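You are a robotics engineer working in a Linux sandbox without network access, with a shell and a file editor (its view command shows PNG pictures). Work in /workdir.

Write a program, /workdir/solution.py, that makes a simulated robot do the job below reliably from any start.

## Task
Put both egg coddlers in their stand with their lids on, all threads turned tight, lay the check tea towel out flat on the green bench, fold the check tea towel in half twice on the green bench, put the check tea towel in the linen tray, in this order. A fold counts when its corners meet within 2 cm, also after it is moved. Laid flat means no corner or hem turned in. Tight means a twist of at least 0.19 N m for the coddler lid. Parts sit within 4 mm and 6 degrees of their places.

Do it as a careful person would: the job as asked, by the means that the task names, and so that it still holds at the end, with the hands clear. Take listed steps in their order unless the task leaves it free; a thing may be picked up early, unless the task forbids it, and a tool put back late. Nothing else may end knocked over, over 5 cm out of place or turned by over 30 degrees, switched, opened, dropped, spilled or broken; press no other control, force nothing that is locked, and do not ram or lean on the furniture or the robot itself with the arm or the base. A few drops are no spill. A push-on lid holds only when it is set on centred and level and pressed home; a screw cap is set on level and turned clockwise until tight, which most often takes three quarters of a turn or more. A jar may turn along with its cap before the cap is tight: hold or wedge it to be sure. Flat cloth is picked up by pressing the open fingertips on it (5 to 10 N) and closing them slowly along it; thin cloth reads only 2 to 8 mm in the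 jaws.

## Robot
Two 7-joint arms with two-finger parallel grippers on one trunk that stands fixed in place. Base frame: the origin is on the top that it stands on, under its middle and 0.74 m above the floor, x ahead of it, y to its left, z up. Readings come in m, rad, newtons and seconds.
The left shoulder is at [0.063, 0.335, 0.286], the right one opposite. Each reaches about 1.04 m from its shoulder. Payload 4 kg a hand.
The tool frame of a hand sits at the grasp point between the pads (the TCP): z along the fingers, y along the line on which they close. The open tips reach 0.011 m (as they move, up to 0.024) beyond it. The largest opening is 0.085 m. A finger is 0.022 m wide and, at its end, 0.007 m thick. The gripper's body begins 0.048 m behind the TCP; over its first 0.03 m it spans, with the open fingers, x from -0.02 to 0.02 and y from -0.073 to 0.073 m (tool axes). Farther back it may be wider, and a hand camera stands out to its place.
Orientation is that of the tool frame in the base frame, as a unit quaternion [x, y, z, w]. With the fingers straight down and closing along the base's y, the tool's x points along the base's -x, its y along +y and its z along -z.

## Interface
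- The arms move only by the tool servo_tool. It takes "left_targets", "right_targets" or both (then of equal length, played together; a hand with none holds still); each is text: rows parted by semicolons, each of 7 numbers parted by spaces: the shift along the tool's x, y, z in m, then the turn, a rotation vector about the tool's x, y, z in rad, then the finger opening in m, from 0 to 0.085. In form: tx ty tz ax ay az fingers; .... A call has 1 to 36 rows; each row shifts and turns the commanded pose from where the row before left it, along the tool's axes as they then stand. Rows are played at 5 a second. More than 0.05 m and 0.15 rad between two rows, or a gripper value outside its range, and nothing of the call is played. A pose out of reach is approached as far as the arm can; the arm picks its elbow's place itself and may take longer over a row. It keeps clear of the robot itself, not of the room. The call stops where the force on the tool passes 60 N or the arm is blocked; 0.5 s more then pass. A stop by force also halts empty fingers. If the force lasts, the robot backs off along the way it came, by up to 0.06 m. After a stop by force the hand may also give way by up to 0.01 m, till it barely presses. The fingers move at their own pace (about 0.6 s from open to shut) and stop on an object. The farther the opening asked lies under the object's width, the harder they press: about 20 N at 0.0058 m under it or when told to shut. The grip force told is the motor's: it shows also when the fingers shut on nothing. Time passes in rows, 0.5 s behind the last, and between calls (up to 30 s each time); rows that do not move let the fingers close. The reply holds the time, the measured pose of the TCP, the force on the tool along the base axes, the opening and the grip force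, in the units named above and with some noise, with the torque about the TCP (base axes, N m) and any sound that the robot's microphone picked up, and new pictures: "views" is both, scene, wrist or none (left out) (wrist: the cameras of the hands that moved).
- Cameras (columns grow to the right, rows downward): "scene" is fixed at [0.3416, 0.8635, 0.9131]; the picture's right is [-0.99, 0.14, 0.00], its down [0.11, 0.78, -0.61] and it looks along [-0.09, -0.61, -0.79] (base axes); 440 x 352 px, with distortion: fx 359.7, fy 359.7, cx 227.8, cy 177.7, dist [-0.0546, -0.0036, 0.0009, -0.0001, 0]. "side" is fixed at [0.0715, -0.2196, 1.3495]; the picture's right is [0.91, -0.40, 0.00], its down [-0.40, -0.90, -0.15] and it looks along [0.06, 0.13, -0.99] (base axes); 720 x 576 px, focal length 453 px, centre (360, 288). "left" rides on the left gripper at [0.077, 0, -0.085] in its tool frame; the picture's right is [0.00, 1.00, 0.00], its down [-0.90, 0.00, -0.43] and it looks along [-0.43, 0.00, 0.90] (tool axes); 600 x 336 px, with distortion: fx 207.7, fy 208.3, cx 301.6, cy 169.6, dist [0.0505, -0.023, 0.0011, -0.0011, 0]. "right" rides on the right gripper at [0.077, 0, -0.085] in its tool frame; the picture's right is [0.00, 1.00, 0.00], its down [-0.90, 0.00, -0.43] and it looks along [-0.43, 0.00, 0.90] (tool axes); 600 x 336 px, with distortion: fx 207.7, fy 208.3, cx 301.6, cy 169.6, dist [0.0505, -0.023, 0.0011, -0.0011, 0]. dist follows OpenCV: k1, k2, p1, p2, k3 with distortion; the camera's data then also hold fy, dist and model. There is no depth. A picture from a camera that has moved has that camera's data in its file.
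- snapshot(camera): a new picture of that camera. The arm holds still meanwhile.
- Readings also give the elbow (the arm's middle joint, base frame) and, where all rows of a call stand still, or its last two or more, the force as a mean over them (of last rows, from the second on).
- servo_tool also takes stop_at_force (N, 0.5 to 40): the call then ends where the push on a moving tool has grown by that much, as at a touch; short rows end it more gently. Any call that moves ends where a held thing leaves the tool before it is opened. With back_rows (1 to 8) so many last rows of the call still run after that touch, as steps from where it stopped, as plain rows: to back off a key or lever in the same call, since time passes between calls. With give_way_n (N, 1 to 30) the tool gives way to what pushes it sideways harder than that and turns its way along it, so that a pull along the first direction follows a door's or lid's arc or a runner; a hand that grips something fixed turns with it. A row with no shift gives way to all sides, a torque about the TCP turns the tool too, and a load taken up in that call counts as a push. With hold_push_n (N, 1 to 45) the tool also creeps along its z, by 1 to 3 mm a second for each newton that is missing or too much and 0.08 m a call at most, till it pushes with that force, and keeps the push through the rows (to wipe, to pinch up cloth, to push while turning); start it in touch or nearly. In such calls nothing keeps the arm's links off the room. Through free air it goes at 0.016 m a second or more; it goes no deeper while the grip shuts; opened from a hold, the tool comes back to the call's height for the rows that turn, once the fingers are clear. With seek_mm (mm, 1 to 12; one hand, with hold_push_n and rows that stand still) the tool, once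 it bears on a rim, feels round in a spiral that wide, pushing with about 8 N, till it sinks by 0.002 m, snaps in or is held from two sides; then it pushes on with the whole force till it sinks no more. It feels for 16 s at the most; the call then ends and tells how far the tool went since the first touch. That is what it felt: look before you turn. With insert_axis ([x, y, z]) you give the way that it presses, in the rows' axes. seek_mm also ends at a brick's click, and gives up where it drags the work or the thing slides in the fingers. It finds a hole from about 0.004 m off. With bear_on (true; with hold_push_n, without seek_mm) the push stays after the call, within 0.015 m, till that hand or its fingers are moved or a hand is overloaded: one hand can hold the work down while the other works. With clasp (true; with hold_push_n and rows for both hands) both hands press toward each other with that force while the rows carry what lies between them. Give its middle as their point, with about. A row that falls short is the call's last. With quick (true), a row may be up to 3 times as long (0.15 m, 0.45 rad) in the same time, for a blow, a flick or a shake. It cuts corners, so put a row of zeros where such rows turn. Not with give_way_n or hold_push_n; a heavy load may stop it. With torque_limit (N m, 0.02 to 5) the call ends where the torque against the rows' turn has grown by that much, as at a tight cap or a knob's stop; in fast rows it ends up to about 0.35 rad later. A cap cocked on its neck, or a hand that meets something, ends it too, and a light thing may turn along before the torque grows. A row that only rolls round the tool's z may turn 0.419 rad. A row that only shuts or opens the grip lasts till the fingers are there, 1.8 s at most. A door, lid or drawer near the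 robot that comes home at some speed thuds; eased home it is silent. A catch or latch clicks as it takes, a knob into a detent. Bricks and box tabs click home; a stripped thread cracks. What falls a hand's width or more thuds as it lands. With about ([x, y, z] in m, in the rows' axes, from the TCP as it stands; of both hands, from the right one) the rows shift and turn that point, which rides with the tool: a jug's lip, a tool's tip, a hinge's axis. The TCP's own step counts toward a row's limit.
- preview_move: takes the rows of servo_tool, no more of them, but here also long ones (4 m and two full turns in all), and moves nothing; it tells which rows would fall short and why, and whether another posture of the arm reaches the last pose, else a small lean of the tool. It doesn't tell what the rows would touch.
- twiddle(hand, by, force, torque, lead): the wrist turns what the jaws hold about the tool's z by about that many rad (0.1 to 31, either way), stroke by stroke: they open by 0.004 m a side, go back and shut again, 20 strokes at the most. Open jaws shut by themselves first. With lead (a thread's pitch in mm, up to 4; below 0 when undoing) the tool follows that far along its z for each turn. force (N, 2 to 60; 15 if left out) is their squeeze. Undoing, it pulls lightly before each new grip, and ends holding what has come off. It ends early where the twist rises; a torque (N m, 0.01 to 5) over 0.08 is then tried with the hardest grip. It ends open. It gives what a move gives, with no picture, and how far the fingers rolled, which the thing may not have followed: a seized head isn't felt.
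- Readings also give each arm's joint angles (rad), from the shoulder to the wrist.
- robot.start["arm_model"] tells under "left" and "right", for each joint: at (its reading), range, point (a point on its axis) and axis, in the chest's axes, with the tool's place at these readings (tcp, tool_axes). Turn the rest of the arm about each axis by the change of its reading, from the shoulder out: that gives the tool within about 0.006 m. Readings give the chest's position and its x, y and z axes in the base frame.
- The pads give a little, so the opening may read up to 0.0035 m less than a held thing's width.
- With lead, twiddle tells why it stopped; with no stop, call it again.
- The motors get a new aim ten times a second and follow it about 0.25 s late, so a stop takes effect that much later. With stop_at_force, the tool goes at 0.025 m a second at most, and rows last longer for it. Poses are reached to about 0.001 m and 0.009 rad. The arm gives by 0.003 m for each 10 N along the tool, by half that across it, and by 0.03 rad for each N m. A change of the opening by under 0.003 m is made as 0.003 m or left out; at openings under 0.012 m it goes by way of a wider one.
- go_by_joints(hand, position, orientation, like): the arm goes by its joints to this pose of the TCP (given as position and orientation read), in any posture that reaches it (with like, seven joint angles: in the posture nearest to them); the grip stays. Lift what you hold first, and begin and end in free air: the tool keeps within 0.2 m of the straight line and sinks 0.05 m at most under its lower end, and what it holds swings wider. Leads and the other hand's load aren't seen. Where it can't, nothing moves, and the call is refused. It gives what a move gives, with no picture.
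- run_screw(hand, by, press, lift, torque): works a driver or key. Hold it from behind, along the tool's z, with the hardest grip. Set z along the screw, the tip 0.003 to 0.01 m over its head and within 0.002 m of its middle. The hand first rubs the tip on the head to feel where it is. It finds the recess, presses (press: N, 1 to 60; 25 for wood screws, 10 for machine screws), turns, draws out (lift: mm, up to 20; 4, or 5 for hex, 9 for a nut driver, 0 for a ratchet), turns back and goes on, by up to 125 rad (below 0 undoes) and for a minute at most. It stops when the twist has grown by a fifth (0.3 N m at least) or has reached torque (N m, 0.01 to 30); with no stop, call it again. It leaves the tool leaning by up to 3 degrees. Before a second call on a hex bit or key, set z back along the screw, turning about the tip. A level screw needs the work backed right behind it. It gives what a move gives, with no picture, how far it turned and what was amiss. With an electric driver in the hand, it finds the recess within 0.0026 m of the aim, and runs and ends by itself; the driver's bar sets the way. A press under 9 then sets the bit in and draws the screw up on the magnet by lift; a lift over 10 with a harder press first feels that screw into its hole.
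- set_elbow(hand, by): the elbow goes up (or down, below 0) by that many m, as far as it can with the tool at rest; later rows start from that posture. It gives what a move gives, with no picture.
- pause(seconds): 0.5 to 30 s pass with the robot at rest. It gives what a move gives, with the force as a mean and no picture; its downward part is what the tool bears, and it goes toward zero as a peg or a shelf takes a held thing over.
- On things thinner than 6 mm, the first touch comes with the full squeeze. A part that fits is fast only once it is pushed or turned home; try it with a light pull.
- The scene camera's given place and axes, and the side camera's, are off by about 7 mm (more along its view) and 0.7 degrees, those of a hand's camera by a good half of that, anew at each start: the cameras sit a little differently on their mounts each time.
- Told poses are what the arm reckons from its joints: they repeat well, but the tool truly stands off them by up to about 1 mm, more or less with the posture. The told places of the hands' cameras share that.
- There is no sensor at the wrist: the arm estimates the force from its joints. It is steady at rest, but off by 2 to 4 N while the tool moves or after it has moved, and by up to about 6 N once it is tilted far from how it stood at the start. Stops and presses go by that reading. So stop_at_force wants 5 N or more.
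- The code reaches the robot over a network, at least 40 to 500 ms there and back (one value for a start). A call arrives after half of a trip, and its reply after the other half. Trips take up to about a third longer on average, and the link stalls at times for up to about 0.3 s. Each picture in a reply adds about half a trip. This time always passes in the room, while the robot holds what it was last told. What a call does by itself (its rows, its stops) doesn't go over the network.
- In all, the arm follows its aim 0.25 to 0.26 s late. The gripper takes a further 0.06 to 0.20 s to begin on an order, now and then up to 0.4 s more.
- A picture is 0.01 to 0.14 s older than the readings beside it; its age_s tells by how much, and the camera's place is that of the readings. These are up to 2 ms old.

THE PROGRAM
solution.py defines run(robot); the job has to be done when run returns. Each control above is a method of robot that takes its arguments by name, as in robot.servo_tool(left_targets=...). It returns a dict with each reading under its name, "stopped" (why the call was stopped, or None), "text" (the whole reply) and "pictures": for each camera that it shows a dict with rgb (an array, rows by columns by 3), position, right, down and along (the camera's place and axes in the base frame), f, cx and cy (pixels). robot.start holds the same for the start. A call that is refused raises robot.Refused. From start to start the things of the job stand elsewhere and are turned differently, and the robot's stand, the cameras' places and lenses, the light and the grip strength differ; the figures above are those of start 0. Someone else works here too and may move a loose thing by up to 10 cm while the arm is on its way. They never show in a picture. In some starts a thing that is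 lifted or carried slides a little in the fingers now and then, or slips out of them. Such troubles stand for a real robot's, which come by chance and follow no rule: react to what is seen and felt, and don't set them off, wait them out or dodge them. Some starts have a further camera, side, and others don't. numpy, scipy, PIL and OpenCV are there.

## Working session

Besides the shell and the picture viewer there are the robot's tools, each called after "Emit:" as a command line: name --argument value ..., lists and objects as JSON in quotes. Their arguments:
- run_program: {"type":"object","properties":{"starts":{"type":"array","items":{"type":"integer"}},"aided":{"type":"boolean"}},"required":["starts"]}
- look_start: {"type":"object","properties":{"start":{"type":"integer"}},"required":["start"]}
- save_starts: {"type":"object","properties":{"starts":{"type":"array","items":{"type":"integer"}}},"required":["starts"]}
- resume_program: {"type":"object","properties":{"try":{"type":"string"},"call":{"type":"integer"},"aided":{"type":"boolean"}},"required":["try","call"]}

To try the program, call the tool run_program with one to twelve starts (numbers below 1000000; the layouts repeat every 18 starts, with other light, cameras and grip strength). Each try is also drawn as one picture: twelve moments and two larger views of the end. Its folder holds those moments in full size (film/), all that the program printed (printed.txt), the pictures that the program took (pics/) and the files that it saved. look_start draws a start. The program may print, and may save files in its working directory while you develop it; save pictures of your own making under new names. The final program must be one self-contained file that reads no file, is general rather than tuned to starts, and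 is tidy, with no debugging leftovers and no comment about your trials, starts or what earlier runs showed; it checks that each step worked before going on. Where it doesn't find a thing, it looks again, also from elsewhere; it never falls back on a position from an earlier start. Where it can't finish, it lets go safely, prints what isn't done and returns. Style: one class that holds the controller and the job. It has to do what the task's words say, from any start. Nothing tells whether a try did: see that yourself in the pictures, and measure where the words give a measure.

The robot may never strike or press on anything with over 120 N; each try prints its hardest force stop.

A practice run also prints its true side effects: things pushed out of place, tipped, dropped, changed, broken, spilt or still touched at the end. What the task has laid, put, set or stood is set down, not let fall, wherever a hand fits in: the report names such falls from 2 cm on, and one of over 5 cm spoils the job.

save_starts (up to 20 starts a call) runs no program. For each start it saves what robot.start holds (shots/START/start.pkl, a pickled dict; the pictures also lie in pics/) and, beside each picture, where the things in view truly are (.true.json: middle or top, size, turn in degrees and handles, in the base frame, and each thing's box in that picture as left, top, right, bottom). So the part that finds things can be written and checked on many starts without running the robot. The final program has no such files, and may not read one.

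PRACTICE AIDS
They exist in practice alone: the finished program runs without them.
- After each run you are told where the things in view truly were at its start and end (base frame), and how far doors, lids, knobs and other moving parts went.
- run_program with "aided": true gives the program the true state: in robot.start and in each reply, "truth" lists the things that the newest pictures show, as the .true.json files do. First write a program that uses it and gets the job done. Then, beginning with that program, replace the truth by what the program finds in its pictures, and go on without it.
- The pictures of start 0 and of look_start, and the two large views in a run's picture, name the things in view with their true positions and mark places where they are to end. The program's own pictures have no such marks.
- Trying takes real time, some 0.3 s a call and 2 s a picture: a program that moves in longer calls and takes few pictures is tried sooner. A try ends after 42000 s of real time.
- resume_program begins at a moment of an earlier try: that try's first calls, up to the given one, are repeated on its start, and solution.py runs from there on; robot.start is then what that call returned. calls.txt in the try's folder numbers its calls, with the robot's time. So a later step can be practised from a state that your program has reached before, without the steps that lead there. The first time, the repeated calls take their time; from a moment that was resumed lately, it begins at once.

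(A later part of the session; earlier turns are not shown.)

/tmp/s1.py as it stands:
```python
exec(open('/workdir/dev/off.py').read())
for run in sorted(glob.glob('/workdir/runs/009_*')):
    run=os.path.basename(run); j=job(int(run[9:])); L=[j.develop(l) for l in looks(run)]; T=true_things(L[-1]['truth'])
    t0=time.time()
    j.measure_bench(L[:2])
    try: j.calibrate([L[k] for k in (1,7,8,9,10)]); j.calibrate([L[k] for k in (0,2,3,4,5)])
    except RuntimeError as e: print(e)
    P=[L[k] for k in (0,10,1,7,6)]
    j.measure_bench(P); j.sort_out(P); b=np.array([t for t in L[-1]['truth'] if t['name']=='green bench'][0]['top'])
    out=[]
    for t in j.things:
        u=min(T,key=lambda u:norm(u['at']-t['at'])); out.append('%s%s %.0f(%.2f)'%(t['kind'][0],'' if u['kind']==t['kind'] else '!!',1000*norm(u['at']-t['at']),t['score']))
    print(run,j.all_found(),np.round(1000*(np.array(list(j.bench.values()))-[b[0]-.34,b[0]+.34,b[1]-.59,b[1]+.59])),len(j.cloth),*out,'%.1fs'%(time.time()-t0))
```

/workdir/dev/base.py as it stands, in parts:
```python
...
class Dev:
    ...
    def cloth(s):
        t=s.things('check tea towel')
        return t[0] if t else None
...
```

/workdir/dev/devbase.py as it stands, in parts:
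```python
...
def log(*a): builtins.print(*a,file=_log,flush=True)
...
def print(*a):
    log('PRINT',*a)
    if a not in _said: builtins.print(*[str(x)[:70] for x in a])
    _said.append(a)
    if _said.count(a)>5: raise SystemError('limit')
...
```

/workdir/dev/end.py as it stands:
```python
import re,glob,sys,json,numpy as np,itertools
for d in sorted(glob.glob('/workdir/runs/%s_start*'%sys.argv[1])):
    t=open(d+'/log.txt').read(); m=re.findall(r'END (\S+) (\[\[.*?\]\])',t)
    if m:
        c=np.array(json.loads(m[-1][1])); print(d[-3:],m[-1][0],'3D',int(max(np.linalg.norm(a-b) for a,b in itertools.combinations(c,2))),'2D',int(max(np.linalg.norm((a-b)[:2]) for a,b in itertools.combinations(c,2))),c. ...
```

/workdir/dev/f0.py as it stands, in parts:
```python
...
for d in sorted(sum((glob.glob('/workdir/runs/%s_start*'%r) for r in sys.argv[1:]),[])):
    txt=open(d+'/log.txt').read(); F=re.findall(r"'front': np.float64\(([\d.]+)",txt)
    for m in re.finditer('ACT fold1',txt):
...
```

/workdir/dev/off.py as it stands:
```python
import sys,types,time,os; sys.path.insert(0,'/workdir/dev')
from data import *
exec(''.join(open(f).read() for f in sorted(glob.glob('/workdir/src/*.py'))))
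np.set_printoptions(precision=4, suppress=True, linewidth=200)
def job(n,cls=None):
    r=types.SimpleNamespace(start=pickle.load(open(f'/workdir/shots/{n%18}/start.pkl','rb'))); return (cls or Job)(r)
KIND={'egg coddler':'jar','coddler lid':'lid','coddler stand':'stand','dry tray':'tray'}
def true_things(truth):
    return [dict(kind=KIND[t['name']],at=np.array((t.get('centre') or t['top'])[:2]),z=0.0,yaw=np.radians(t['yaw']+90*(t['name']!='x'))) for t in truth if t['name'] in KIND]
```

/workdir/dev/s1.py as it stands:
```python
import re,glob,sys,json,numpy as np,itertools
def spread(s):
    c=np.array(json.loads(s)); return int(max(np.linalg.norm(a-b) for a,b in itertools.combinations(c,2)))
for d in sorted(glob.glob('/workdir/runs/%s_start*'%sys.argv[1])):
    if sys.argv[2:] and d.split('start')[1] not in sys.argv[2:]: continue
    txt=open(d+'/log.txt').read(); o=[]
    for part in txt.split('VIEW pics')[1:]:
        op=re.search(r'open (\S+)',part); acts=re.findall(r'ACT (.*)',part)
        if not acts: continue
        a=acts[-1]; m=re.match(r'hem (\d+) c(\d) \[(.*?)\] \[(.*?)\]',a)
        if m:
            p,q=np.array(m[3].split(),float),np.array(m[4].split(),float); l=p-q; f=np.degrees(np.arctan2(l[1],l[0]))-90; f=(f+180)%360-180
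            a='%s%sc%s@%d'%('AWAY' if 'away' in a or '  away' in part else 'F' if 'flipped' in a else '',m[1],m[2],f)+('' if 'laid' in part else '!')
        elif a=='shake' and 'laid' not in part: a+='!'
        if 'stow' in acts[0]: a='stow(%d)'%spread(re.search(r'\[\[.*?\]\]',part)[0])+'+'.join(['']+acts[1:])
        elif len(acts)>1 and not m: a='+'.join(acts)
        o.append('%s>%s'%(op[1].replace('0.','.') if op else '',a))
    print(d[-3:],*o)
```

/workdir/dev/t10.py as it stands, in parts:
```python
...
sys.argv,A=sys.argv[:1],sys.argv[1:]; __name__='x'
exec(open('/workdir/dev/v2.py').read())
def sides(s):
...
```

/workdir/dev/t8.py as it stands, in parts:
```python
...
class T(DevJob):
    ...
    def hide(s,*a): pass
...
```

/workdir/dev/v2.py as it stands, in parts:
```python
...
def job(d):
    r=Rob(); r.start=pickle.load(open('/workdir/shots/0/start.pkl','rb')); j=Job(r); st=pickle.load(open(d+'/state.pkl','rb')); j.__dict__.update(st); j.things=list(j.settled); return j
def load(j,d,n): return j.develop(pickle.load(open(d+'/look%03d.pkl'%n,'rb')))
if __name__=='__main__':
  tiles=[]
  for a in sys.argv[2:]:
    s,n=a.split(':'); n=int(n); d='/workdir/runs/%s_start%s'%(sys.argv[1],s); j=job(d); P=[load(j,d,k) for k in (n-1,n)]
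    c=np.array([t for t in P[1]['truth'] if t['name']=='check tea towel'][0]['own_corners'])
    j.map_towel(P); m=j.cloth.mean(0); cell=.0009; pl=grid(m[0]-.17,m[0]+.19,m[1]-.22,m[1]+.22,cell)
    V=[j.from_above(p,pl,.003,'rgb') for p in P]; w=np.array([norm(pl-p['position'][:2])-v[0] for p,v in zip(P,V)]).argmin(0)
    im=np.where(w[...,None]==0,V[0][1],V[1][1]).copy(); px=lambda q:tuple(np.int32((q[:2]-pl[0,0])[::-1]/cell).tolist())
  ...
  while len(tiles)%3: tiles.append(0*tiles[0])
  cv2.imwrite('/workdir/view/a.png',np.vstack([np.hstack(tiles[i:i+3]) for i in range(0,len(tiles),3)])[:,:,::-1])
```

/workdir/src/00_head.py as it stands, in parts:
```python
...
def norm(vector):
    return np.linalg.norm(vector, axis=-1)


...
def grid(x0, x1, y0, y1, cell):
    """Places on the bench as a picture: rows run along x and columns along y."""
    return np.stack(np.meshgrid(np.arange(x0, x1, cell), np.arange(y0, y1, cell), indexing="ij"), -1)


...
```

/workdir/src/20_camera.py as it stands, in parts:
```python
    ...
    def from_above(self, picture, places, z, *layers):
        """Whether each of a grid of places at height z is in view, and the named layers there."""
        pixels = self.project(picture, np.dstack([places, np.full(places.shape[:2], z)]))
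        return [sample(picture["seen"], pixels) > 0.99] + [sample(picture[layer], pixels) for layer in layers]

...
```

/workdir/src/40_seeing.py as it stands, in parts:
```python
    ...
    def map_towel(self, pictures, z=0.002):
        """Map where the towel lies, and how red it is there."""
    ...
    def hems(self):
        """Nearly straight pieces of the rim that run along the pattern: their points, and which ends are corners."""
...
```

Emit:
run_program --starts '[252,255,258,259,261,262,263,264,265,266,268,269]' --aided true

```text
start 252: the program ran to its end; ended at 1248 s after 529 calls; force stops 1, the hardest at 77 N; side effects: none; picture: runs/039_start252/film.png
truly, at the start (base frame, m): coddler stand middle [0.172, 0.228, 0.01], turned -160.0 degrees; egg coddler middle [0.439, 0.31, 0.029], turned 176.0 degrees; egg coddler middle [0.455, 0.396, 0.029], turned 30.0 degrees; coddler lid middle [0.254, 0.41, 0.018], turned -158.0 degrees; coddler lid middle [0.309, 0.297, 0.018], turned 40.0 degrees; check tea towel middle [0.302, -0.044, 0.018], its own corners [[0.331, 0.069, 0.003], [0.247, 0.047, 0.001], [0.262, 0.001, 0.034], [0.377, -0.112, 0.001]], 24% lying open; green bench top [0.235, -0.05, 0.0], turned 90.0 degrees; dry tray top [0.339, -0.406, 0.006], turned 116.0 degrees; linen tray middle [0.339, -0.406, 0.015], turned 116.0 degrees
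truly, at the end (base frame, m): coddler stand middle [0.172, 0.228, 0.01], turned -160.0 degrees; egg coddler middle [0.184, 0.194, 0.041], turned 24.0 degrees; egg coddler middle [0.161, 0.26, 0.041], turned 6.0 degrees; coddler lid middle [0.184, 0.194, 0.079], turned -130.0 degrees; coddler lid middle [0.161, 0.26, 0.079], turned 45.0 degrees; check tea towel middle [0.334, -0.404, 0.009], its own corners [[0.394, -0.286, 0.007], [0.392, -0.289, 0.018], [0.393, -0.298, 0.017], [0.399, -0.293, 0.007]], 27% lying open; green bench top [0.235, -0.05, 0.0], turned 90.0 degrees; dry tray top [0.339, -0.406, 0.006], turned 116.0 degrees; linen tray middle [0.339, -0.406, 0.015], turned 116.0 degrees
Trying again: the lid is not where it was.

start 255: the program ran to its end; ended at 825 s after 345 calls; force stops 0; side effects: none; picture: runs/039_start255/film.png
truly, at the start (base frame, m): coddler stand middle [0.233, 0.194, 0.01], turned -174.0 degrees; egg coddler middle [0.306, 0.331, 0.029], turned 108.0 degrees; egg coddler middle [0.43, 0.091, 0.029], turned -15.0 degrees; coddler lid middle [0.303, 0.452, 0.018], turned -150.0 degrees; coddler lid middle [0.397, 0.296, 0.018], turned 34.0 degrees; check tea towel middle [0.267, -0.042, 0.018], its own corners [[0.324, 0.052, 0.013], [0.251, 0.08, 0.001], [0.256, 0.006, 0.039], [0.321, -0.195, 0.001]], 26% lying open; green bench top [0.185, -0.05, 0.0], turned 90.0 degrees; dry tray top [0.335, -0.372, 0.006], turned 68.0 degrees; linen tray middle [0.335, -0.372, 0.015], turned 68.0 degrees
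truly, at the end (base frame, m): coddler stand middle [0.233, 0.193, 0.01], turned -174.0 degrees; egg coddler middle [0.236, 0.158, 0.041], turned 172.0 degrees; egg coddler middle [0.229, 0.229, 0.041], turned 169.0 degrees; coddler lid middle [0.236, 0.158, 0.079], turned 94.0 degrees; coddler lid middle [0.229, 0.229, 0.079], turned -52.0 degrees; check tea towel middle [0.338, -0.376, 0.009], its own corners [[0.468, -0.346, 0.008], [0.459, -0.338, 0.011], [0.457, -0.341, 0.013], [0.461, -0.346, 0.007]], 27% lying open; green bench top [0.185, -0.05, 0.0], turned 90.0 degrees; dry tray top [0.337, -0.378, 0.006], turned 68.0 degrees; linen tray middle [0.337, -0.378, 0.015], turned 68.0 degrees

start 258: the program ran to its end; ended at 1114 s after 504 calls; force stops 0; side effects: none; picture: runs/039_start258/film.png
truly, at the start (base frame, m): coddler stand middle [0.388, 0.156, 0.01], turned -58.0 degrees; egg coddler middle [0.222, 0.311, 0.029], turned -88.0 degrees; egg coddler middle [0.329, 0.336, 0.029], turned 21.0 degrees; coddler lid middle [0.442, 0.28, 0.018], turned -55.0 degrees; coddler lid middle [0.448, 0.433, 0.018], turned -32.0 degrees; check tea towel middle [0.382, -0.102, 0.018], its own corners [[0.45, -0.004, 0.01], [0.367, 0.015, 0.001], [0.339, -0.024, 0.001], [0.396, -0.266, 0.001]], 27% lying open; green bench top [0.235, -0.05, 0.0], turned 90.0 degrees; dry tray top [0.391, -0.386, 0.006], turned 62.0 degrees
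truly, at the end (base frame, m): coddler stand middle [0.388, 0.156, 0.01], turned -58.0 degrees; egg coddler middle [0.419, 0.175, 0.041], turned 168.0 degrees; egg coddler middle [0.357, 0.138, 0.041], turned 154.0 degrees; coddler lid middle [0.357, 0.138, 0.079], turned -106.0 degrees; coddler lid middle [0.419, 0.175, 0.079], turned -32.0 degrees; check tea towel middle [0.39, -0.392, 0.01], its own corners [[0.517, -0.374, 0.008], [0.515, -0.374, 0.011], [0.516, -0.374, 0.016], [0.517, -0.378, 0.007]], 26% lying open; green bench top [0.235, -0.05, 0.0], turned 90.0 degrees; dry tray top [0.394, -0.389, 0.006], turned 62.0 degrees; linen tray middle [0.394, -0.389, 0.015], turned 62.0 degrees
Trying again: the coddler slipped out of the fingers.

start 259: the program ran to its end; ended at 939 s after 389 calls; force stops 0; side effects: none; picture: runs/039_start259/film.png
truly, at the start (base frame, m): coddler stand middle [0.317, 0.423, 0.01], turned -25.0 degrees; egg coddler middle [0.093, 0.165, 0.029], turned 59.0 degrees; egg coddler middle [0.393, 0.076, 0.029], turned 106.0 degrees; coddler lid middle [0.492, 0.2, 0.018], turned -167.0 degrees; coddler lid middle [0.483, 0.333, 0.018], turned -73.0 degrees; check tea towel middle [0.368, -0.141, 0.02], its own corners [[0.368, -0.029, 0.005], [0.293, -0.061, 0.001], [0.345, -0.124, 0.061], [0.486, -0.209, 0.001]], 25% lying open; green bench top [0.235, -0.05, 0.0], turned 90.0 degrees; dry tray top [0.297, -0.435, 0.006], turned 76.0 degrees
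truly, at the end (base frame, m): coddler stand middle [0.317, 0.423, 0.01], turned -25.0 degrees; egg coddler middle [0.331, 0.455, 0.041], turned -143.0 degrees; egg coddler middle [0.301, 0.391, 0.041], turned -138.0 degrees; coddler lid middle [0.301, 0.391, 0.079], turned -126.0 degrees; coddler lid middle [0.331, 0.455, 0.079], turned -139.0 degrees; check tea towel middle [0.294, -0.438, 0.009], its own corners [[0.41, -0.388, 0.007], [0.408, -0.389, 0.012], [0.413, -0.385, 0.01], [0.412, -0.387, 0.009]], 26% lying open; green bench top [0.235, -0.05, 0.0], turned 90.0 degrees; dry tray top [0.297, -0.435, 0.006], turned 76.0 degrees; linen tray middle [0.297, -0.435, 0.015], turned 76.0 degrees
Trying again: the coddler is not where it was.

start 261: the program ran to its end; ended at 874 s after 352 calls; force stops 0; side effects: none; picture: runs/039_start261/film.png
truly, at the start (base frame, m): coddler stand middle [0.445, 0.294, 0.01], turned -162.0 degrees; egg coddler middle [0.21, 0.293, 0.029], turned 111.0 degrees; egg coddler middle [0.315, 0.312, 0.029], turned -66.0 degrees; coddler lid middle [0.388, 0.481, 0.018], turned -75.0 degrees; coddler lid middle [0.205, 0.513, 0.018], turned -36.0 degrees; check tea towel middle [0.325, 0.011, 0.02], its own corners [[0.392, 0.099, 0.005], [0.311, 0.126, 0.001], [0.293, 0.044, 0.052], [0.392, -0.085, 0.001]], 25% lying open; green bench top [0.235, 0.0, 0.0], turned 90.0 degrees; dry tray top [0.378, -0.295, 0.006], turned 89.0 degrees
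truly, at the end (base frame, m): coddler stand middle [0.445, 0.294, 0.01], turned -162.0 degrees; egg coddler middle [0.457, 0.259, 0.041], turned 69.0 degrees; egg coddler middle [0.432, 0.329, 0.041], turned 96.0 degrees; coddler lid middle [0.432, 0.329, 0.079], turned -138.0 degrees; coddler lid middle [0.457, 0.259, 0.079], turned 40.0 degrees; check tea towel middle [0.376, -0.295, 0.01], its own corners [[0.485, -0.222, 0.007], [0.472, -0.217, 0.008], [0.473, -0.218, 0.007], [0.486, -0.225, 0.014]], 27% lying open; green bench top [0.235, 0.0, 0.0], turned 90.0 degrees; dry tray top [0.377, -0.293, 0.006], turned 90.0 degrees; linen tray middle [0.377, -0.293, 0.015], turned 90.0 degrees

start 262: the program ran to its end; ended at 1196 s after 460 calls; force stops 0; side effects: none; picture: runs/039_start262/film.png
truly, at the start (base frame, m): coddler stand middle [0.149, 0.109, 0.01], turned -48.0 degrees; egg coddler middle [0.376, 0.311, 0.029], turned 159.0 degrees; egg coddler middle [0.23, 0.337, 0.029], turned -177.0 degrees; coddler lid middle [0.349, 0.192, 0.018], turned -161.0 degrees; coddler lid middle [0.398, 0.428, 0.018], turned 79.0 degrees; check tea towel middle [0.309, -0.013, 0.017], its own corners [[0.391, 0.074, 0.005], [0.307, 0.096, 0.001], [0.277, 0.044, 0.022], [0.369, -0.128, 0.001]], 27% lying open; green bench top [0.235, -0.05, 0.0], turned 90.0 degrees; dry tray top [0.301, -0.405, 0.006], turned 110.0 degrees; linen tray middle [0.301, -0.405, 0.015], turned 110.0 degrees
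truly, at the end (base frame, m): coddler stand middle [0.149, 0.109, 0.01], turned -48.0 degrees; egg coddler middle [0.176, 0.134, 0.041], turned -69.0 degrees; egg coddler middle [0.122, 0.086, 0.041], turned -178.0 degrees; coddler lid middle [0.176, 0.134, 0.079], turned -178.0 degrees; coddler lid middle [0.122, 0.086, 0.079], turned 3.0 degrees; check tea towel middle [0.292, -0.408, 0.01], its own corners [[0.36, -0.298, 0.01], [0.365, -0.303, 0.015], [0.363, -0.302, 0.016], [0.364, -0.301, 0.009]], 27% lying open; green bench top [0.235, -0.05, 0.0], turned 90.0 degrees; dry tray top [0.297, -0.408, 0.006], turned 110.0 degrees; linen tray middle [0.297, -0.408, 0.015], turned 110.0 degrees

start 263: the program ran to its end; ended at 1590 s after 597 calls; force stops 0; side effects: none; picture: runs/039_start263/film.png
truly, at the start (base frame, m): coddler stand middle [0.315, 0.295, 0.01], turned 90.0 degrees; egg coddler middle [0.209, 0.144, 0.029], turned -68.0 degrees; egg coddler middle [0.208, 0.404, 0.029], turned -143.0 degrees; coddler lid middle [0.522, 0.264, 0.018], turned 27.0 degrees; coddler lid middle [0.357, 0.493, 0.018], turned 81.0 degrees; check tea towel middle [0.308, 0.002, 0.018], its own corners [[0.331, 0.125, 0.002], [0.242, 0.114, 0.001], [0.239, 0.024, 0.001], [0.403, -0.125, 0.001]], 28% lying open; green bench top [0.235, 0.0, 0.0], turned 90.0 degrees; dry tray top [0.367, -0.272, 0.006], turned 86.0 degrees; linen tray middle [0.367, -0.272, 0.015], turned 86.0 degrees
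truly, at the end (base frame, m): coddler stand middle [0.315, 0.295, 0.01], turned 90.0 degrees; egg coddler middle [0.278, 0.296, 0.041], turned 61.0 degrees; egg coddler middle [0.352, 0.294, 0.041], turned -22.0 degrees; coddler lid middle [0.278, 0.296, 0.079], turned -70.0 degrees; coddler lid middle [0.352, 0.294, 0.079], turned 112.0 degrees; check tea towel middle [0.368, -0.279, 0.01], its own corners [[0.469, -0.204, 0.008], [0.477, -0.212, 0.018], [0.471, -0.209, 0.018], [0.471, -0.211, 0.007]], 26% lying open; green bench top [0.235, 0.0, 0.0], turned 90.0 degrees; dry tray top [0.367, -0.273, 0.006], turned 86.0 degrees; linen tray middle [0.367, -0.273, 0.015], turned 86.0 degrees

start 264: the program ran to its end; ended at 803 s after 343 calls; force stops 1, the hardest at 61 N; side effects: none; picture: runs/039_start264/film.png
truly, at the start (base frame, m): coddler stand middle [0.24, 0.231, 0.01], turned -18.0 degrees; egg coddler middle [0.433, 0.48, 0.029], turned -126.0 degrees; egg coddler middle [0.379, 0.114, 0.029], turned 21.0 degrees; coddler lid middle [0.26, 0.405, 0.018], turned 23.0 degrees; coddler lid middle [0.424, 0.349, 0.018], turned -114.0 degrees; check tea towel middle [0.25, -0.127, 0.02], its own corners [[0.326, -0.031, 0.006], [0.238, -0.015, 0.001], [0.239, -0.071, 0.037], [0.311, -0.23, 0.002]], 23% lying open; green bench top [0.185, -0.05, 0.0], turned 90.0 degrees; dry tray top [0.341, -0.342, 0.006], turned 93.0 degrees; linen tray middle [0.341, -0.342, 0.015], turned 93.0 degrees
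truly, at the end (base frame, m): coddler stand middle [0.24, 0.231, 0.01], turned -18.0 degrees; egg coddler middle [0.251, 0.267, 0.041], turned 53.0 degrees; egg coddler middle [0.456, 0.158, 0.027], turned -3.0 degrees; coddler lid middle [0.463, 0.198, 0.029], turned -9.0 degrees; coddler lid middle [0.251, 0.267, 0.079], turned -116.0 degrees; check tea towel middle [0.237, -0.118, 0.014], its own corners [[0.326, -0.031, 0.007], [0.233, -0.012, 0.001], [0.213, -0.057, 0.029], [0.289, -0.235, 0.003]], 25% lying open; green bench top [0.185, -0.05, 0.0], turned 90.0 degrees; dry tray top [0.341, -0.342, 0.006], turned 93.0 degrees; linen tray middle [0.341, -0.342, 0.015], turned 93.0 degrees
Trying again: the lid is not where it was.
Trying again: the grip on the lid failed.
Trying again: some of the things cannot be found.
Stopped, because the coddlers keep going wrong. Not done: closing the

start 265: the program ran to its end; ended at 1487 s after 558 calls; force stops 0; side effects: none; picture: runs/039_start265/film.png
truly, at the start (base frame, m): coddler stand middle [0.338, 0.19, 0.01], turned 159.0 degrees; egg coddler middle [0.204, 0.492, 0.029], turned 26.0 degrees; egg coddler middle [0.203, 0.406, 0.029], turned 88.0 degrees; coddler lid middle [0.386, 0.402, 0.018], turned -138.0 degrees; coddler lid middle [0.176, 0.218, 0.018], turned -93.0 degrees; check tea towel middle [0.339, -0.028, 0.019], its own corners [[0.393, 0.067, 0.006], [0.308, 0.068, 0.001], [0.338, -0.05, 0.066], [0.446, -0.109, 0.004]], 25% lying open; green bench top [0.235, 0.0, 0.0], turned 90.0 degrees; dry tray top [0.347, -0.326, 0.006], turned 75.0 degrees; linen tray middle [0.347, -0.326, 0.015], turned 75.0 degrees
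truly, at the end (base frame, m): coddler stand middle [0.339, 0.191, 0.01], turned 159.0 degrees; egg coddler middle [0.351, 0.225, 0.041], turned 106.0 degrees; egg coddler middle [0.327, 0.158, 0.041], turned 73.0 degrees; coddler lid middle [0.351, 0.225, 0.079], turned -117.0 degrees; coddler lid middle [0.327, 0.158, 0.079], turned 87.0 degrees; check tea towel middle [0.344, -0.047, 0.008], its own corners [[0.477, 0.109, 0.005], [0.364, 0.117, 0.041], [0.29, -0.248, 0.006], [0.462, -0.262, 0.001]], 61% lying open; green bench top [0.235, 0.0, 0.0], turned 90.0 degrees; dry tray top [0.426, -0.497, 0.006], turned 90.0 degrees
Trying again: the jar is not where it was.
FAILED : raise SystemError('limit')
                         ^^^^^^^^^^^^^^^^^^^^^^^^^^
SystemError: limit

start 266: the program ran to its end; ended at 1172 s after 499 calls; force stops 0; side effects: none; picture: runs/039_start266/film.png
truly, at the start (base frame, m): coddler stand middle [0.335, 0.437, 0.01], turned 76.0 degrees; egg coddler middle [0.257, 0.552, 0.029], turned 33.0 degrees; egg coddler middle [-0.009, 0.559, 0.029], turned -120.0 degrees; coddler lid middle [0.352, 0.695, 0.018], turned 175.0 degrees; coddler lid middle [0.083, 0.68, 0.018], turned 138.0 degrees; check tea towel middle [0.232, 0.213, 0.021], its own corners [[0.304, 0.303, 0.003], [0.213, 0.316, 0.001], [0.193, 0.248, 0.053], [0.327, 0.124, 0.002]], 25% lying open; dry tray top [0.244, -0.099, 0.006], turned 83.0 degrees; linen tray middle [0.244, -0.099, 0.015], turned 83.0 degrees
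truly, at the end (base frame, m): coddler stand middle [0.335, 0.437, 0.01], turned 76.0 degrees; egg coddler middle [0.3, 0.446, 0.041], turned 158.0 degrees; egg coddler middle [0.371, 0.429, 0.041], turned 7.0 degrees; coddler lid middle [0.3, 0.446, 0.079], turned 165.0 degrees; coddler lid middle [0.371, 0.429, 0.079], turned -102.0 degrees; check tea towel middle [0.248, -0.102, 0.01], its own corners [[0.362, -0.039, 0.01], [0.361, -0.04, 0.009], [0.359, -0.039, 0.008], [0.359, -0.045, 0.016]], 26% lying open; green bench top [0.135, 0.2, 0.0], turned 90.0 degrees; dry tray top [0.252, -0.101, 0.006], turned 84.0 degrees; linen tray middle [0.252, -0.101, 0.015], turned 84.0 degrees

start 268: the program ran to its end; ended at 984 s after 397 calls; force stops 0; side effects: none; picture: runs/039_start268/film.png
truly, at the start (base frame, m): coddler stand middle [0.036, 0.636, 0.01], turned 49.0 degrees; egg coddler middle [0.408, 0.57, 0.029], turned 75.0 degrees; egg coddler middle [0.185, 0.419, 0.029], turned -87.0 degrees; coddler lid middle [0.262, 0.625, 0.018], turned -167.0 degrees; coddler lid middle [0.358, 0.682, 0.018], turned 110.0 degrees; check tea towel middle [0.259, 0.111, 0.019], its own corners [[0.323, 0.209, 0.006], [0.238, 0.219, 0.001], [0.253, 0.127, 0.056], [0.334, -0.029, 0.001]], 27% lying open; green bench top [0.135, 0.2, 0.0], turned 90.0 degrees; dry tray top [0.294, -0.182, 0.006], turned 97.0 degrees; linen tray middle [0.294, -0.182, 0.015], turned 97.0 degrees
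truly, at the end (base frame, m): coddler stand middle [0.036, 0.636, 0.01], turned 49.0 degrees; egg coddler middle [0.064, 0.613, 0.041], turned -118.0 degrees; egg coddler middle [0.009, 0.659, 0.041], turned 96.0 degrees; coddler lid middle [0.009, 0.659, 0.079], turned 122.0 degrees; coddler lid middle [0.064, 0.613, 0.079], turned -52.0 degrees; check tea towel middle [0.295, -0.18, 0.009], its own corners [[0.388, -0.09, 0.008], [0.391, -0.09, 0.011], [0.39, -0.095, 0.015], [0.39, -0.097, 0.007]], 26% lying open; green bench top [0.135, 0.2, 0.0], turned 90.0 degrees; dry tray top [0.296, -0.183, 0.006], turned 97.0 degrees; linen tray middle [0.296, -0.183, 0.015], turned 97.0 degrees

start 269: the program ran to its end; ended at 963 s after 400 calls; force stops 0; side effects: none; picture: runs/039_start269/film.png
truly, at the start (base frame, m): coddler stand middle [0.174, 0.094, 0.01], turned -15.0 degrees; egg coddler middle [0.281, 0.302, 0.029], turned 160.0 degrees; egg coddler middle [0.331, 0.101, 0.029], turned -116.0 degrees; coddler lid middle [0.447, 0.333, 0.018], turned -4.0 degrees; coddler lid middle [0.426, 0.22, 0.018], turned 43.0 degrees; check tea towel middle [0.247, -0.13, 0.02], its own corners [[0.242, -0.021, 0.008], [0.184, -0.094, 0.001], [0.213, -0.094, 0.031], [0.368, -0.195, 0.001]], 23% lying open; green bench top [0.185, -0.05, 0.0], turned 90.0 degrees; dry tray top [0.299, -0.41, 0.006], turned 58.0 degrees; linen tray middle [0.299, -0.41, 0.015], turned 58.0 degrees
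truly, at the end (base frame, m): coddler stand middle [0.174, 0.094, 0.01], turned -15.0 degrees; egg coddler middle [0.163, 0.06, 0.041], turned 178.0 degrees; egg coddler middle [0.182, 0.129, 0.041], turned 5.0 degrees; coddler lid middle [0.163, 0.06, 0.079], turned 119.0 degrees; coddler lid middle [0.182, 0.129, 0.079], turned -2.0 degrees; check tea towel middle [0.304, -0.412, 0.01], its own corners [[0.426, -0.4, 0.021], [0.43, -0.405, 0.007], [0.433, -0.399, 0.009], [0.432, -0.404, 0.014]], 27% lying open; green bench top [0.185, -0.05, 0.0], turned 90.0 degrees; dry tray top [0.303, -0.409, 0.006], turned 59.0 degrees; linen tray middle [0.303, -0.409, 0.015], turned 59.0 degrees
```

```bash
cd /workdir; cp -r src /workdir/src_039; python3 dev/end.py 039 | cut -c1-28; python3 dev/s1.py 039; grep -B6 -A3 "at 77 N" runs/039_start252/log.txt | cut -c1-230
```

```text
252 1247.7 3D 15 2D 12 [[394
255 825.1 3D 13 2D 12 [[468,
258 1114.1 3D 9 2D 4 [[517, 
259 938.5 3D 6 2D 6 [[410, -
261 874.0 3D 17 2D 16 [[485,
262 1196.0 3D 8 2D 7 [[360, 
263 1589.3 3D 15 2D 11 [[469
264 803.1 3D 229 2D 229 [[32
266 1171.7 3D 10 2D 6 [[362,
268 984.2 3D 8 2D 7 [[388, -
269 963.2 3D 15 2D 7 [[426, 
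252 .24>shake .39>AWAY40c2@-170! .39>AWAY40c2@-169 .54>22c1@59 .81>34c1@91 .85>F36c1@-178 .83>F39c2@-176 .82>26c2@-90 .72>30c1@-88 .88>AWAY40c2@179 .72>37c0@0 .92>AWAY40c2@179 .74>drag .94>AWAY40c2@179 .75>drag .95>30c2@90 .87>33c1@92 .81>F41c1@-178 .83>F41c1@-173 .89>AWAY41c2@-179 .83>drag 1.0>fold1 .51>fold2 .27>stow(16)+drag
255 .26>shake! .37>shake .46>F42c1@167! .46>AWAY41c2@166! .46>F38c1@165 .96>AWAY41c2@175 .8>drag .99>fold1 .51>fold2 .26>stow(13)+drag
258 .27>shake! .28>shake .54>25c1@-112 .73>40c1@-91 .93>AWAY42c2@179 .83>drag 1.0>fold1 .51>31c2@17 .5>F31c2@179 .57>28c1@2 .9>39c1@-97 .97>AWAY42c2@-179 .84>drag 1.0>fold1 .5>fold2 .26>stow(13)+drag
259 .25>shake .51>F35c2@-178 .9>AWAY42c2@-179 .8>drag 1.0>fold1 .51>fold2 .27>stow(10)+drag
261 .25>shake .59>23c1@-112 .94>41c1@-87 .98>fold1 .98>fold1 .51>fold2 .27>stow(15)+drag
262 .27>shake .45>F32c1@178 .8>F39c2@178 .79>27c2@-91 .75>33c1@91 .8>AWAY42c2@-178 .78>drag 1.0>AWAY42c2@-180 .79>drag .99>31c2@-90 .85>F33c1@91 .82>F39c2@178 .84>AWAY41c2@-180 .79>drag 1.0>fold1 .51>fold2 .26>stow(8)+drag .26>stow(7)
263 .28>shake! .3>shake .52>F25c1@-119 .77>38c2@87 .9>AWAY40c2@-179! .91>F39c2@179 .82>F38c2@-178 .85>AWAY39c2@-179 .75>drag .93>30c2@89 .99>42c1@90 .92>AWAY43c2@179 .79>drag 1.0>fold1 .52>fold2 .26>F21c2@105! .25>20c1@104! .17>shake .26>shake! .27>shake .72>F33c0@-123 .86>AWAY42c2@179 .83>drag 1.0>AWAY43c2@179 .84>drag 1.0>fold1 .51>fold2 .26>stow(15)+drag
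264
265 .25>shake .56>shake! .54>20c0@-6! .54>F25c1@-116 .83>39c2@91 .84>29c2@89! .23>shake .3>shake .65>20c0@-84 .81>F38c0@90 .78>AWAY41c2@-179! .76>F26c1@176 .69>28c2@86 .84>F40c1@88 .89>27c1@-87 .88>41c1@89 .85>26c2@89 .89>41c1@-87 .89>F31c1@170 .8>F25c1@87 .69>32c1@88 .6>20c2@86!
266 .25>shake .41>F30c1@-158 .59>F37c1@136! .59>F40c1@135 .8>F39c2@175 .84>AWAY41c2@-178 .73>drag 1.0>fold1 .51>fold2 .25>20c1@105 .4>20c1@-4 .41>19c1@-61 .45>F31c2@-163 .75>F36c2@176 .82>AWAY41c2@-179 .77>drag 1.0>fold1 .5>fold2 .26>stow(12)+drag
268 .27>shake .56>F21c1@147 .59>28c2@-85 .79>32c1@-87 .79>30c2@89 .82>F31c1@90 .82>AWAY41c2@179! .82>F38c1@178 .88>AWAY42c2@179 .77>drag 1.0>fold1 .51>fold2 .26>stow(11)+drag
269 .23>shake .46>F33c2@-163 .52>24c1@-111 .89>34c0@-92! .87>33c0@-92! .84>32c0@-98 .66>F30c2@-179 .65>F35c2@173 .85>AWAY42c2@174 .77>drag .99>fold1 .51>fold2 .26>stow(14)+drag
  [52] stopped: stopped in row 4 (left hand): the force on the tool changed by as much as was asked; the commanded pose now li
[52] 97s rim 0.0080 [ 0.4566  0.3978  0.102  -0.5239  0.003  -0.0033] gap 0.0226 20.6 F [-1.7, 0.1, 1.0] Mz -0.13 jar [0.455, 0.398, 0.03] 2 lid [0.456, 0.398, 0.07] tilt 2 rel 141
[53] 98s set down 0.0080 [ 0.4566  0.3978  0.102  -0.5239  0.0024 -0.0014] gap 0.0226 20.7 F [-3.2, 0.3, 8.0] Mz -0.13 jar [0.455, 0.398, 0.03] 2 lid [0.456, 0.398, 0.07] tilt 2 rel 141
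  [55] stopped: stopped in row 4 (left hand): the force on the tool changed by as much as was asked; the commanded pose now li
[55] 101s rim 0.0080 [ 0.4537  0.392   0.102  -0.5239  0.0049 -0.0028] gap 0.0226 20.5 F [-2.1, 1.0, -0.6] Mz -0.07 jar [0.453, 0.393, 0.03] 1 lid [0.454, 0.392, 0.07] tilt 1 rel 141
[56] 102s set down 0.0079 [ 0.4539  0.3924  0.1019 -0.5239  0.0035 -0.0053] gap 0.0226 20.6 F [-4.2, 1.0, 7.1] Mz -0.08 jar [0.453, 0.393, 0.03] 1 lid [0.454, 0.393, 0.07] tilt 1 rel 141
  [57] stopped: stopped in row 10 (left hand): the force on the tool passed its limit at 77 N (the readings are from after the
  [58] stopped: stopped in row 3 (left hand): the force on the tool changed by as much as was asked; the commanded pose now li
   unwind left
  [63] locate pic 18 lid [-63.2 -64.1] (0.03)
```

```bash
cd /workdir; grep -v "TEXT\|calibrated\|unwind" runs/039_start264/log.txt | cut -c1-250 | sed 's/np.float64//g; s/{.*}//' | head -48 | tail -30
```

```text
[106] 241s rim 0.0073 [ 0.3844  0.1107  0.1034 -0.5254 -0.2905 -0.0013] gap 0.0221 33.6 F [-1.3, -0.8, 1.0] Mz 0.01 jar [0.379, 0.114, 0.029] 1 lid [0.379, 0.114, 0.07] tilt 1 rel 42
[107] 243s set down 0.0073 [ 0.3838  0.1109  0.1034 -0.5256 -0.2881 -0.0027] gap 0.0221 33.4 F [-1.0, -0.6, 9.0] Mz 0.02 jar [0.378, 0.114, 0.029] 0 lid [0.378, 0.114, 0.07] tilt 0 rel 42
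  [109] stopped: stopped in row 4 (left hand): the force on the tool changed by as much as was asked; the commanded pose now li
[109] 246s rim 0.0074 [ 0.3857  0.1096  0.1035 -0.5232 -0.2962  0.0039] gap 0.0221 33.8 F [-1.7, -0.5, 1.4] Mz 0.08 jar [0.38, 0.113, 0.029] 0 lid [0.38, 0.113, 0.07] tilt 0 rel 42
[110] 248s set down 0.0074 [ 0.3857  0.1096  0.1035 -0.5232 -0.2962  0.0039] gap 0.0221 33.8 F [-3.1, 0.9, 10.1] Mz 0.01 jar [0.38, 0.113, 0.029] 0 lid [0.38, 0.113, 0.07] tilt 0 rel 42
  [112] stopped: stopped in row 4 (left hand): the force on the tool changed by as much as was asked; the commanded pose now li
[112] 251s rim 0.0074 [ 0.3803  0.1128  0.1035 -0.5263 -0.2922 -0.0039] gap 0.0221 33.8 F [-1.8, 0.1, 0.9] Mz 0.13 jar [0.375, 0.116, 0.029] 0 lid [0.375, 0.116, 0.07] tilt 0 rel 42
[113] 253s set down 0.0073 [ 0.3802  0.1126  0.1034 -0.5254 -0.2905 -0.0013] gap 0.0221 33.7 F [-2.6, 1.1, 8.1] Mz 0.14 jar [0.375, 0.116, 0.029] 0 lid [0.375, 0.116, 0.07] tilt 0 rel 42
  [115] stopped: stopped in row 4 (left hand): the force on the tool changed by as much as was asked; the commanded pose now li
[115] 256s rim 0.0074 [ 0.3847  0.1131  0.1035 -0.5257 -0.29   -0.0033] gap 0.0221 34.0 F [-2.0, -0.5, 1.5] Mz 0.01 jar [0.379, 0.116, 0.029] 0 lid [0.379, 0.116, 0.07] tilt 0 rel 42
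[116] 257s set down 0.0074 [ 0.3848  0.113   0.1035 -0.5172 -0.29   -0.002 ] gap 0.0221 33.7 F [-3.3, -1.4, 10.5] Mz -0.14 jar [0.379, 0.116, 0.029] 0 lid [0.379, 0.116, 0.07] tilt 0 rel 42
  [118] stopped: stopped in row 4 (left hand): the force on the tool changed by as much as was asked; the commanded pose now li
[118] 260s rim 0.0074 [ 0.3818  0.1084  0.1035 -0.526  -0.2908 -0.0013] gap 0.0221 34.0 F [-1.7, -0.6, 1.8] Mz 0.09 jar [0.376, 0.112, 0.029] 0 lid [0.376, 0.112, 0.07] tilt 0 rel 42
[119] 262s set down 0.0074 [ 0.3817  0.1085  0.1035 -0.5254 -0.2905 -0.0013] gap 0.0221 33.8 F [-1.0, -0.7, 9.8] Mz 0.09 jar [0.376, 0.112, 0.029] 0 lid [0.376, 0.112, 0.07] tilt 0 rel 42
  [120] stopped: stopped in row 11 (left hand): the force on the tool passed its limit at 61 N (the readings are from after the
  [127] locate pic 23 lid [  8.9 138. ] (0.01)
PRINT Trying again: the lid is not where it was.
[138] survey  stand [-0.2  0.4] (0.68) coddler [ 0.4 -1.6] (0.47) tray [ 0.2 -4.4] (0.
  [140] locate pic 29 lid [-182.6 -379.7] (0.19)
[143] 328s gap off [ 0.2794 -0.1811  0.0408  1.307  -0.0035  0.0052] gap 0.0023 8.2 F [-0.8, -0.3, 1.4] Mz 0.2 jar [0.456, 0.158, 0.027] 88 lid [0.463, 0.198, 0.029] tilt 88 rel 6
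[144] 329s gap off [ 0.2794 -0.1811  0.0408  1.307  -0.0035  0.0052] gap 0.0023 8.4 F [-0.8, -0.3, 1.5] Mz 0.21 jar [0.456, 0.158, 0.027] 88 lid [0.463, 0.198, 0.029] tilt 88 rel 6
[145] 330s gap off [ 0.2794 -0.1811  0.0408  1.307  -0.0035  0.0052] gap 0.0023 8.6 F [-0.9, -0.4, 1.4] Mz 0.2 jar [0.456, 0.158, 0.027] 88 lid [0.463, 0.198, 0.029] tilt 88 rel 6
PRINT Trying again: the grip on the lid failed.
[156] survey  stand [-0.2  0.4] (0.68) coddler [ 0.4 -1.6] (0.47) tray [ 0.1 -4.4] (0.
  [158] locate pic 35 lid [ -57.8 -362.9] (0.24)
[161] 364s gap off [ 0.1931 -0.0961  0.042   1.0472 -0.0072 -0.0005] gap 0.0033 33.8 F [-1.0, -0.1, 1.0] Mz 0.12 jar [0.456, 0.158, 0.027] 88 lid [0.251, 0.267, 0.079] tilt 0 rel 113
[162] 366s gap off [ 0.1931 -0.0961  0.042   1.0472 -0.0072 -0.0005] gap 0.0033 34.1 F [-0.7, -0.2, 1.1] Mz 0.13 jar [0.456, 0.158, 0.027] 88 lid [0.251, 0.267, 0.079] tilt 0 rel 113
[163] 366s gap off [ 0.1931 -0.0961  0.042   1.0472 -0.0072 -0.0005] gap 0.0033 33.7 F [-0.9, -0.1, 1.0] Mz 0.12 jar [0.456, 0.158, 0.027] 88 lid [0.251, 0.267, 0.079] tilt 0 rel 113
PRINT Trying again: the grip on the lid failed.
[175] survey  stand [-0.2  0.4] (0.68) coddler [ 0.4 -1.6] (0.47) tray [ 0.1 -2.5] (0.
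```

```bash
cd /workdir; python3 - <<'EOF'
import re,glob,collections
ok=collections.defaultdict(list)
for f in sorted(glob.glob('runs/03[6-9]_start*/log.txt')):
    prev=None; L=[]
    for l in open(f):
        m=re.match(r'\[(\d+)\] \S+ set down (\S+) \[(.*?)\] gap (\S+) (\S+) .*jar \[(.*?)\] (\S+) lid \[(.*?)\] tilt (\S+)',l)
        if not m: continue
        p=list(map(float,m[3].split())); jar=eval(m[6]); lid=eval(m[8]); h=float(m[2]); gap=float(m[4])
        kind='jar' if gap>.04 else 'cod' if jar[2]>.035 or lid[2]<.0685 and lid[2]>.06 or p[2]>.1-1 and lid[2]>.075 else 'lid'
        if h>.002 or prev is not None and int(m[1])-prev<4: L.append('%s h%.1f g%.1f t%.2f z%d/%d'%(kind,1000*h,1000*gap,p[4],1000*jar[2],1000*lid[2]))
        else: ok[kind].append((round(1000*gap,1),round(1000*h,1)))
        prev=int(m[1])
    if L: print(f[5:17],len(L),L[0],'...',L[-1])
for k,v in ok.items(): print(k,len(v),sorted(collections.Counter(g for g,h in v).items()),min(h for g,h in v),max(h for g,h in v))
EOF
```

```text
036_start199 10 jar h8.9 g53.1 t0.36 z29/79 ... lid h12.9 g21.5 t0.35 z29/75
036_start205 5 cod h4.4 g23.6 t-0.00 z29/76 ... lid h1.2 g23.6 t-0.00 z29/71
037_start217 10 cod h8.6 g22.4 t-0.00 z42/79 ... jar h5.5 g52.9 t-0.29 z29/79
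037_start223 8 cod h5.1 g23.4 t-0.00 z29/77 ... cod h7.2 g23.4 t0.01 z49/86
037_start225 13 jar h8.5 g53.4 t-0.00 z29/18 ... lid h1.2 g23.8 t-0.30 z31/71
037_start227 15 jar h8.7 g54.0 t-0.30 z30/18 ... cod h13.0 g23.2 t-0.00 z49/86
037_start230 3 cod h5.2 g23.8 t-0.00 z29/77 ... lid h-1.8 g23.8 t-0.00 z29/70
038_start238 1 jar h3.4 g52.8 t-0.00 z29/18 ... jar h3.4 g52.8 t-0.00 z29/18
038_start239 8 cod h14.5 g22.8 t-0.00 z49/86 ... lid h0.8 g23.7 t-0.01 z30/71
038_start248 5 cod h6.3 g23.5 t0.00 z29/77 ... cod h4.0 g23.5 t0.00 z29/76
038_start249 2 lid h5.0 g23.6 t-0.01 z29/75 ... lid h-0.9 g23.6 t-0.00 z29/70
039_start252 5 lid h7.8 g22.6 t0.00 z29/70 ... lid h7.9 g22.6 t0.00 z30/70
039_start259 5 cod h7.1 g23.6 t-0.00 z49/86 ... cod h6.5 g23.6 t-0.00 z49/86
039_start261 4 cod h6.7 g23.6 t0.01 z29/77 ... lid h-0.0 g23.6 t0.00 z29/71
039_start264 5 lid h7.3 g22.1 t-0.29 z29/70 ... lid h7.4 g22.1 t-0.29 z29/70
039_start265 5 lid h5.4 g23.7 t-0.30 z29/75 ... lid h-0.1 g23.7 t-0.31 z30/70
lid 86 [(23.5, 21), (23.6, 22), (23.7, 17), (23.8, 7), (23.9, 5), (24.0, 8), (24.1, 5), (24.2, 1)] -2.0 1.9
cod 95 [(23.4, 2), (23.5, 21), (23.6, 19), (23.7, 19), (23.8, 5), (23.9, 4), (24.0, 15), (24.1, 6), (24.2, 4)] -1.5 1.1
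jar 54 [(52.6, 1), (52.7, 1), (52.8, 6), (52.9, 3), (53.1, 3), (53.2, 6), (53.3, 4), (53.4, 1), (53.6, 13), (53.8, 3), (53.9, 1), (54.0, 5), (54.1, 7)] -1.2 0.8
```

```bash
cd /workdir
grep "VIEW\|hems\|ACT\|room" runs/039_start265/log.txt | tail -42 | sed 's/twist.*//; s/sides: //; s/\[[0-9]*\] [0-9]*s VIEW//; s/top.*//' | cut -c1-120 | tr -s ' ' | awk '/pics/{printf "\n"} {printf "%s",$0}' | cut -c1-330
```

```text
 ACT hem 28 c2 [ 0.1619 -0.1913] [ 0.4234 -0.2092] in room [-0.084 -0.084 0.0025 0.0079] 
 pics 71 [[160,-211,3],[156,60,12],[562,39,24],[568,-218,4]] open 0.84  hems [(40, 1, 0), (26, 0, 1), (14, 0, 0), (13, 0, 0)] ACT hem 40 c1 [ 0.1757 -0.2125] [ 0.5575 -0.22 ] flipped room [-0.1827 0.0078 -0.1827 0.0078] 
 pics 73 [[289,-333,14],[541,-326,1],[530,102,4],[272,92,21]] open 0.89  hems [(27, 0, 1), (27, 1, 1), (27, 0, 1), (25, 1, 0), (16, 0, 0)] ACT hem 27 c1 [0.5145 0.102 ] [0.2597 0.092 ] in room [ 0.0087 -0.124 -0.0021 -0.124 ] 
 pics 75 [[568,-168,9],[572,83,1],[151,80,1],[147,-167,3]] open 0.88  hems [(41, 1, 0), (26, 1, 1)] ACT hem 41 c1 [ 0.1614 -0.2 ] [ 0.5595 -0.202 ] in room [-0.0788 -0.0788 0.009 0.009 ] 
 pics 77 [[268,-325,19],[510,-331,1],[510,99,3],[266,106,18]] open 0.85  hems [(26, 1, 1), (25, 1, 0), (26, 0, 1), (12, 0, 0)] ACT hem 26 c2 [ 0.2569 -0.3296] [ 0.4986 -0.3309] in room [-0.1081 -0.0791 -0.1081 0.0063] 
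 pics 79 [[151,46,9],[148,-195,1],[569,-180,2],[561,71,14]] open 0.89  hems [(41, 1, 0), (41, 1, 0), (22, 0, 1)] ACT hem 41 c1 [0.5493 0.0991] [0.1578 0.0833] in room [ 0.0097 -0.1864 0.0097 -0.1864] 
 pics 81 [[263,-339,21],[503,-378,1],[566,48,2],[316,87,14]] open 0.89  hems [(31, 1, 0), (26, 0, 1), (26, 1, 1)] ACT hem 31 c1 [ 0.5057 -0.3657] [ 0.5541 -0.0768] flipped room [0.0075 0.0074 0.0075 0.0074] 
 pics 83 [[429,-247,1],[204,-229,3],[234,180,9],[436,178,1]] open 0.8  hems [(37, 0, 0), (25, 0, 1), (21, 0, 1), (18, 1, 0)] ACT hem 25 c1 [ 0.1868 -0.236 ] [ 0.4169 -0.248 ] flipped room [-0.149 -0.0281 -0.149 0.0038] 
 pics 85 [[189,55,6],[193,-162,9],[527,-172,14],[563,24,1]] open 0.69  hems [(32, 0, 1), (20, 1, 0), (18, 0, 0), (14, 1, 0), (12, 0, 0)] ACT hem 32 c1 [ 0.2169 -0.2004] [ 0.5201 -0.21 ] in room [-0.086 -0.086 0.0096 0.0096] 
 pics 87 [[477,109,5],[364,118,41],[278,-234,13],[459,-260,1]] open 0.6  hems [(32, 0, 1), (20, 1, 1), (19, 1, 0), (13, 0, 0)] ACT hem 20 c2 [ 0.2601 -0.248 ] [ 0.4459 -0.26 ] in room [-0.0728 -0.0728 -0.0501 0.0086] 
 pics 89 [[477,109,5],[364,117,41],[290,-248,6],[462,-262,1]] open 0.61  hems [(34, 0, 1), (20, 1, 1), (19, 1, 0), (13, 0, 0)] for hem, corners in self.hems(): File "solution.py", line 1901, in hems
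```

```bash
cd /workdir; cat > dev/v5.py <<'EOF'
"""v5.py RUN start:pic ... : small top-down sheet with hems and true corners"""
exec(open('/workdir/dev/v2.py').read().split("if __name__")[0])
tiles=[]
for a in sys.argv[2:]:
    s,n=a.split(':'); n=int(n); d='/workdir/runs/%s_start%s'%(sys.argv[1],s); j=job(d); P=[load(j,d,k) for k in (n-1,n)]
    c=np.array([t for t in P[1]['truth'] if t['name']=='check tea towel'][0]['own_corners'])
    for p in P: j.hide(p,j.settled)
    j.map_towel(P); m=j.cloth.mean(0); cell=.00135; pl=grid(m[0]-.22,m[0]+.22,m[1]-.25,m[1]+.25,cell)
    V=[j.from_above(p,pl,.003,'rgb') for p in P]; w=np.array([norm(pl-p['position'][:2])-v[0] for p,v in zip(P,V)]).argmin(0)
    im=np.where(w[...,None]==0,V[0][1],V[1][1]).copy(); px=lambda q:tuple(np.int32((q[:2]-pl[0,0])[::-1]/cell).tolist())
    for h,cs in j.hems():
        cv2.polylines(im,[np.int32([px(q) for q in h])],False,(0,0,255),1)
        for q,k in zip(h[[0,-1]],cs): cv2.circle(im,px(q),3,(0,0,255) if k else (255,255,0),1)
    for q in c: cv2.circle(im,px(q),2,(255,0,255),-1)
    im=im[::-1,::-1].copy(); cv2.putText(im,a,(5,14),0,.5,(255,255,255),2); tiles.append(im[:324,:368])
while len(tiles)%4: tiles.append(0*tiles[0])
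cv2.imwrite('/workdir/view/a.png',np.vstack([np.hstack(tiles[i:i+4]) for i in range(0,len(tiles),4)])[:,:,::-1])
EOF
grep -A1 "VIEW.*open \(1.0\|0.99\)" runs/039_start262/log.txt runs/039_start263/log.txt -h | grep -v "^--" | paste - - | sed 's/.*pics//' | cut -c1-150; python3 dev/v5.py 039 265:69 265:71 265:73 265:75 265:77 265:79 265:81 265:83
```

```text
 48 [[248,215,1],[563,210,1],[562,-219,1],[263,-203,1]] open 1.0 top 0.009	   sides [0.0033 0.0015 0.0021 0.003 ] stray 0.0138
 52 [[245,217,1],[558,212,1],[559,-216,1],[260,-201,1]] open 0.99 top 0.008	   sides [0.0027 0.0005 0.0015 0.002 ] stray 0.0128
 62 [[561,-212,1],[248,-213,1],[245,217,1],[563,219,1]] open 1.0 top 0.006	   sides [ 0.005  -0.0005  0.0012  0.0014] stray 0.0081
 59 [[569,160,2],[570,-154,1],[142,-156,1],[140,154,6]] open 0.99 top 0.011	   sides [ 0.1022 -0.1147  0.1063 -0.1156] stray 0.0189
 65 [[551,-221,1],[234,-214,1],[243,219,1],[558,212,7]] open 1.0 top 0.007	   sides [0.0002 0.003  0.004  0.002 ] stray 0.0065
 88 [[553,-220,1],[254,-206,1],[238,214,6],[555,216,6]] open 1.0 top 0.011	   sides [ 0.0012  0.0048 -0.0011 -0.0012] stray 0.0132
 92 [[553,-220,1],[251,-212,1],[238,214,6],[555,214,6]] open 1.0 top 0.013	   sides [ 0.0024  0.0034 -0.0016 -0.0004] stray 0.0111
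```

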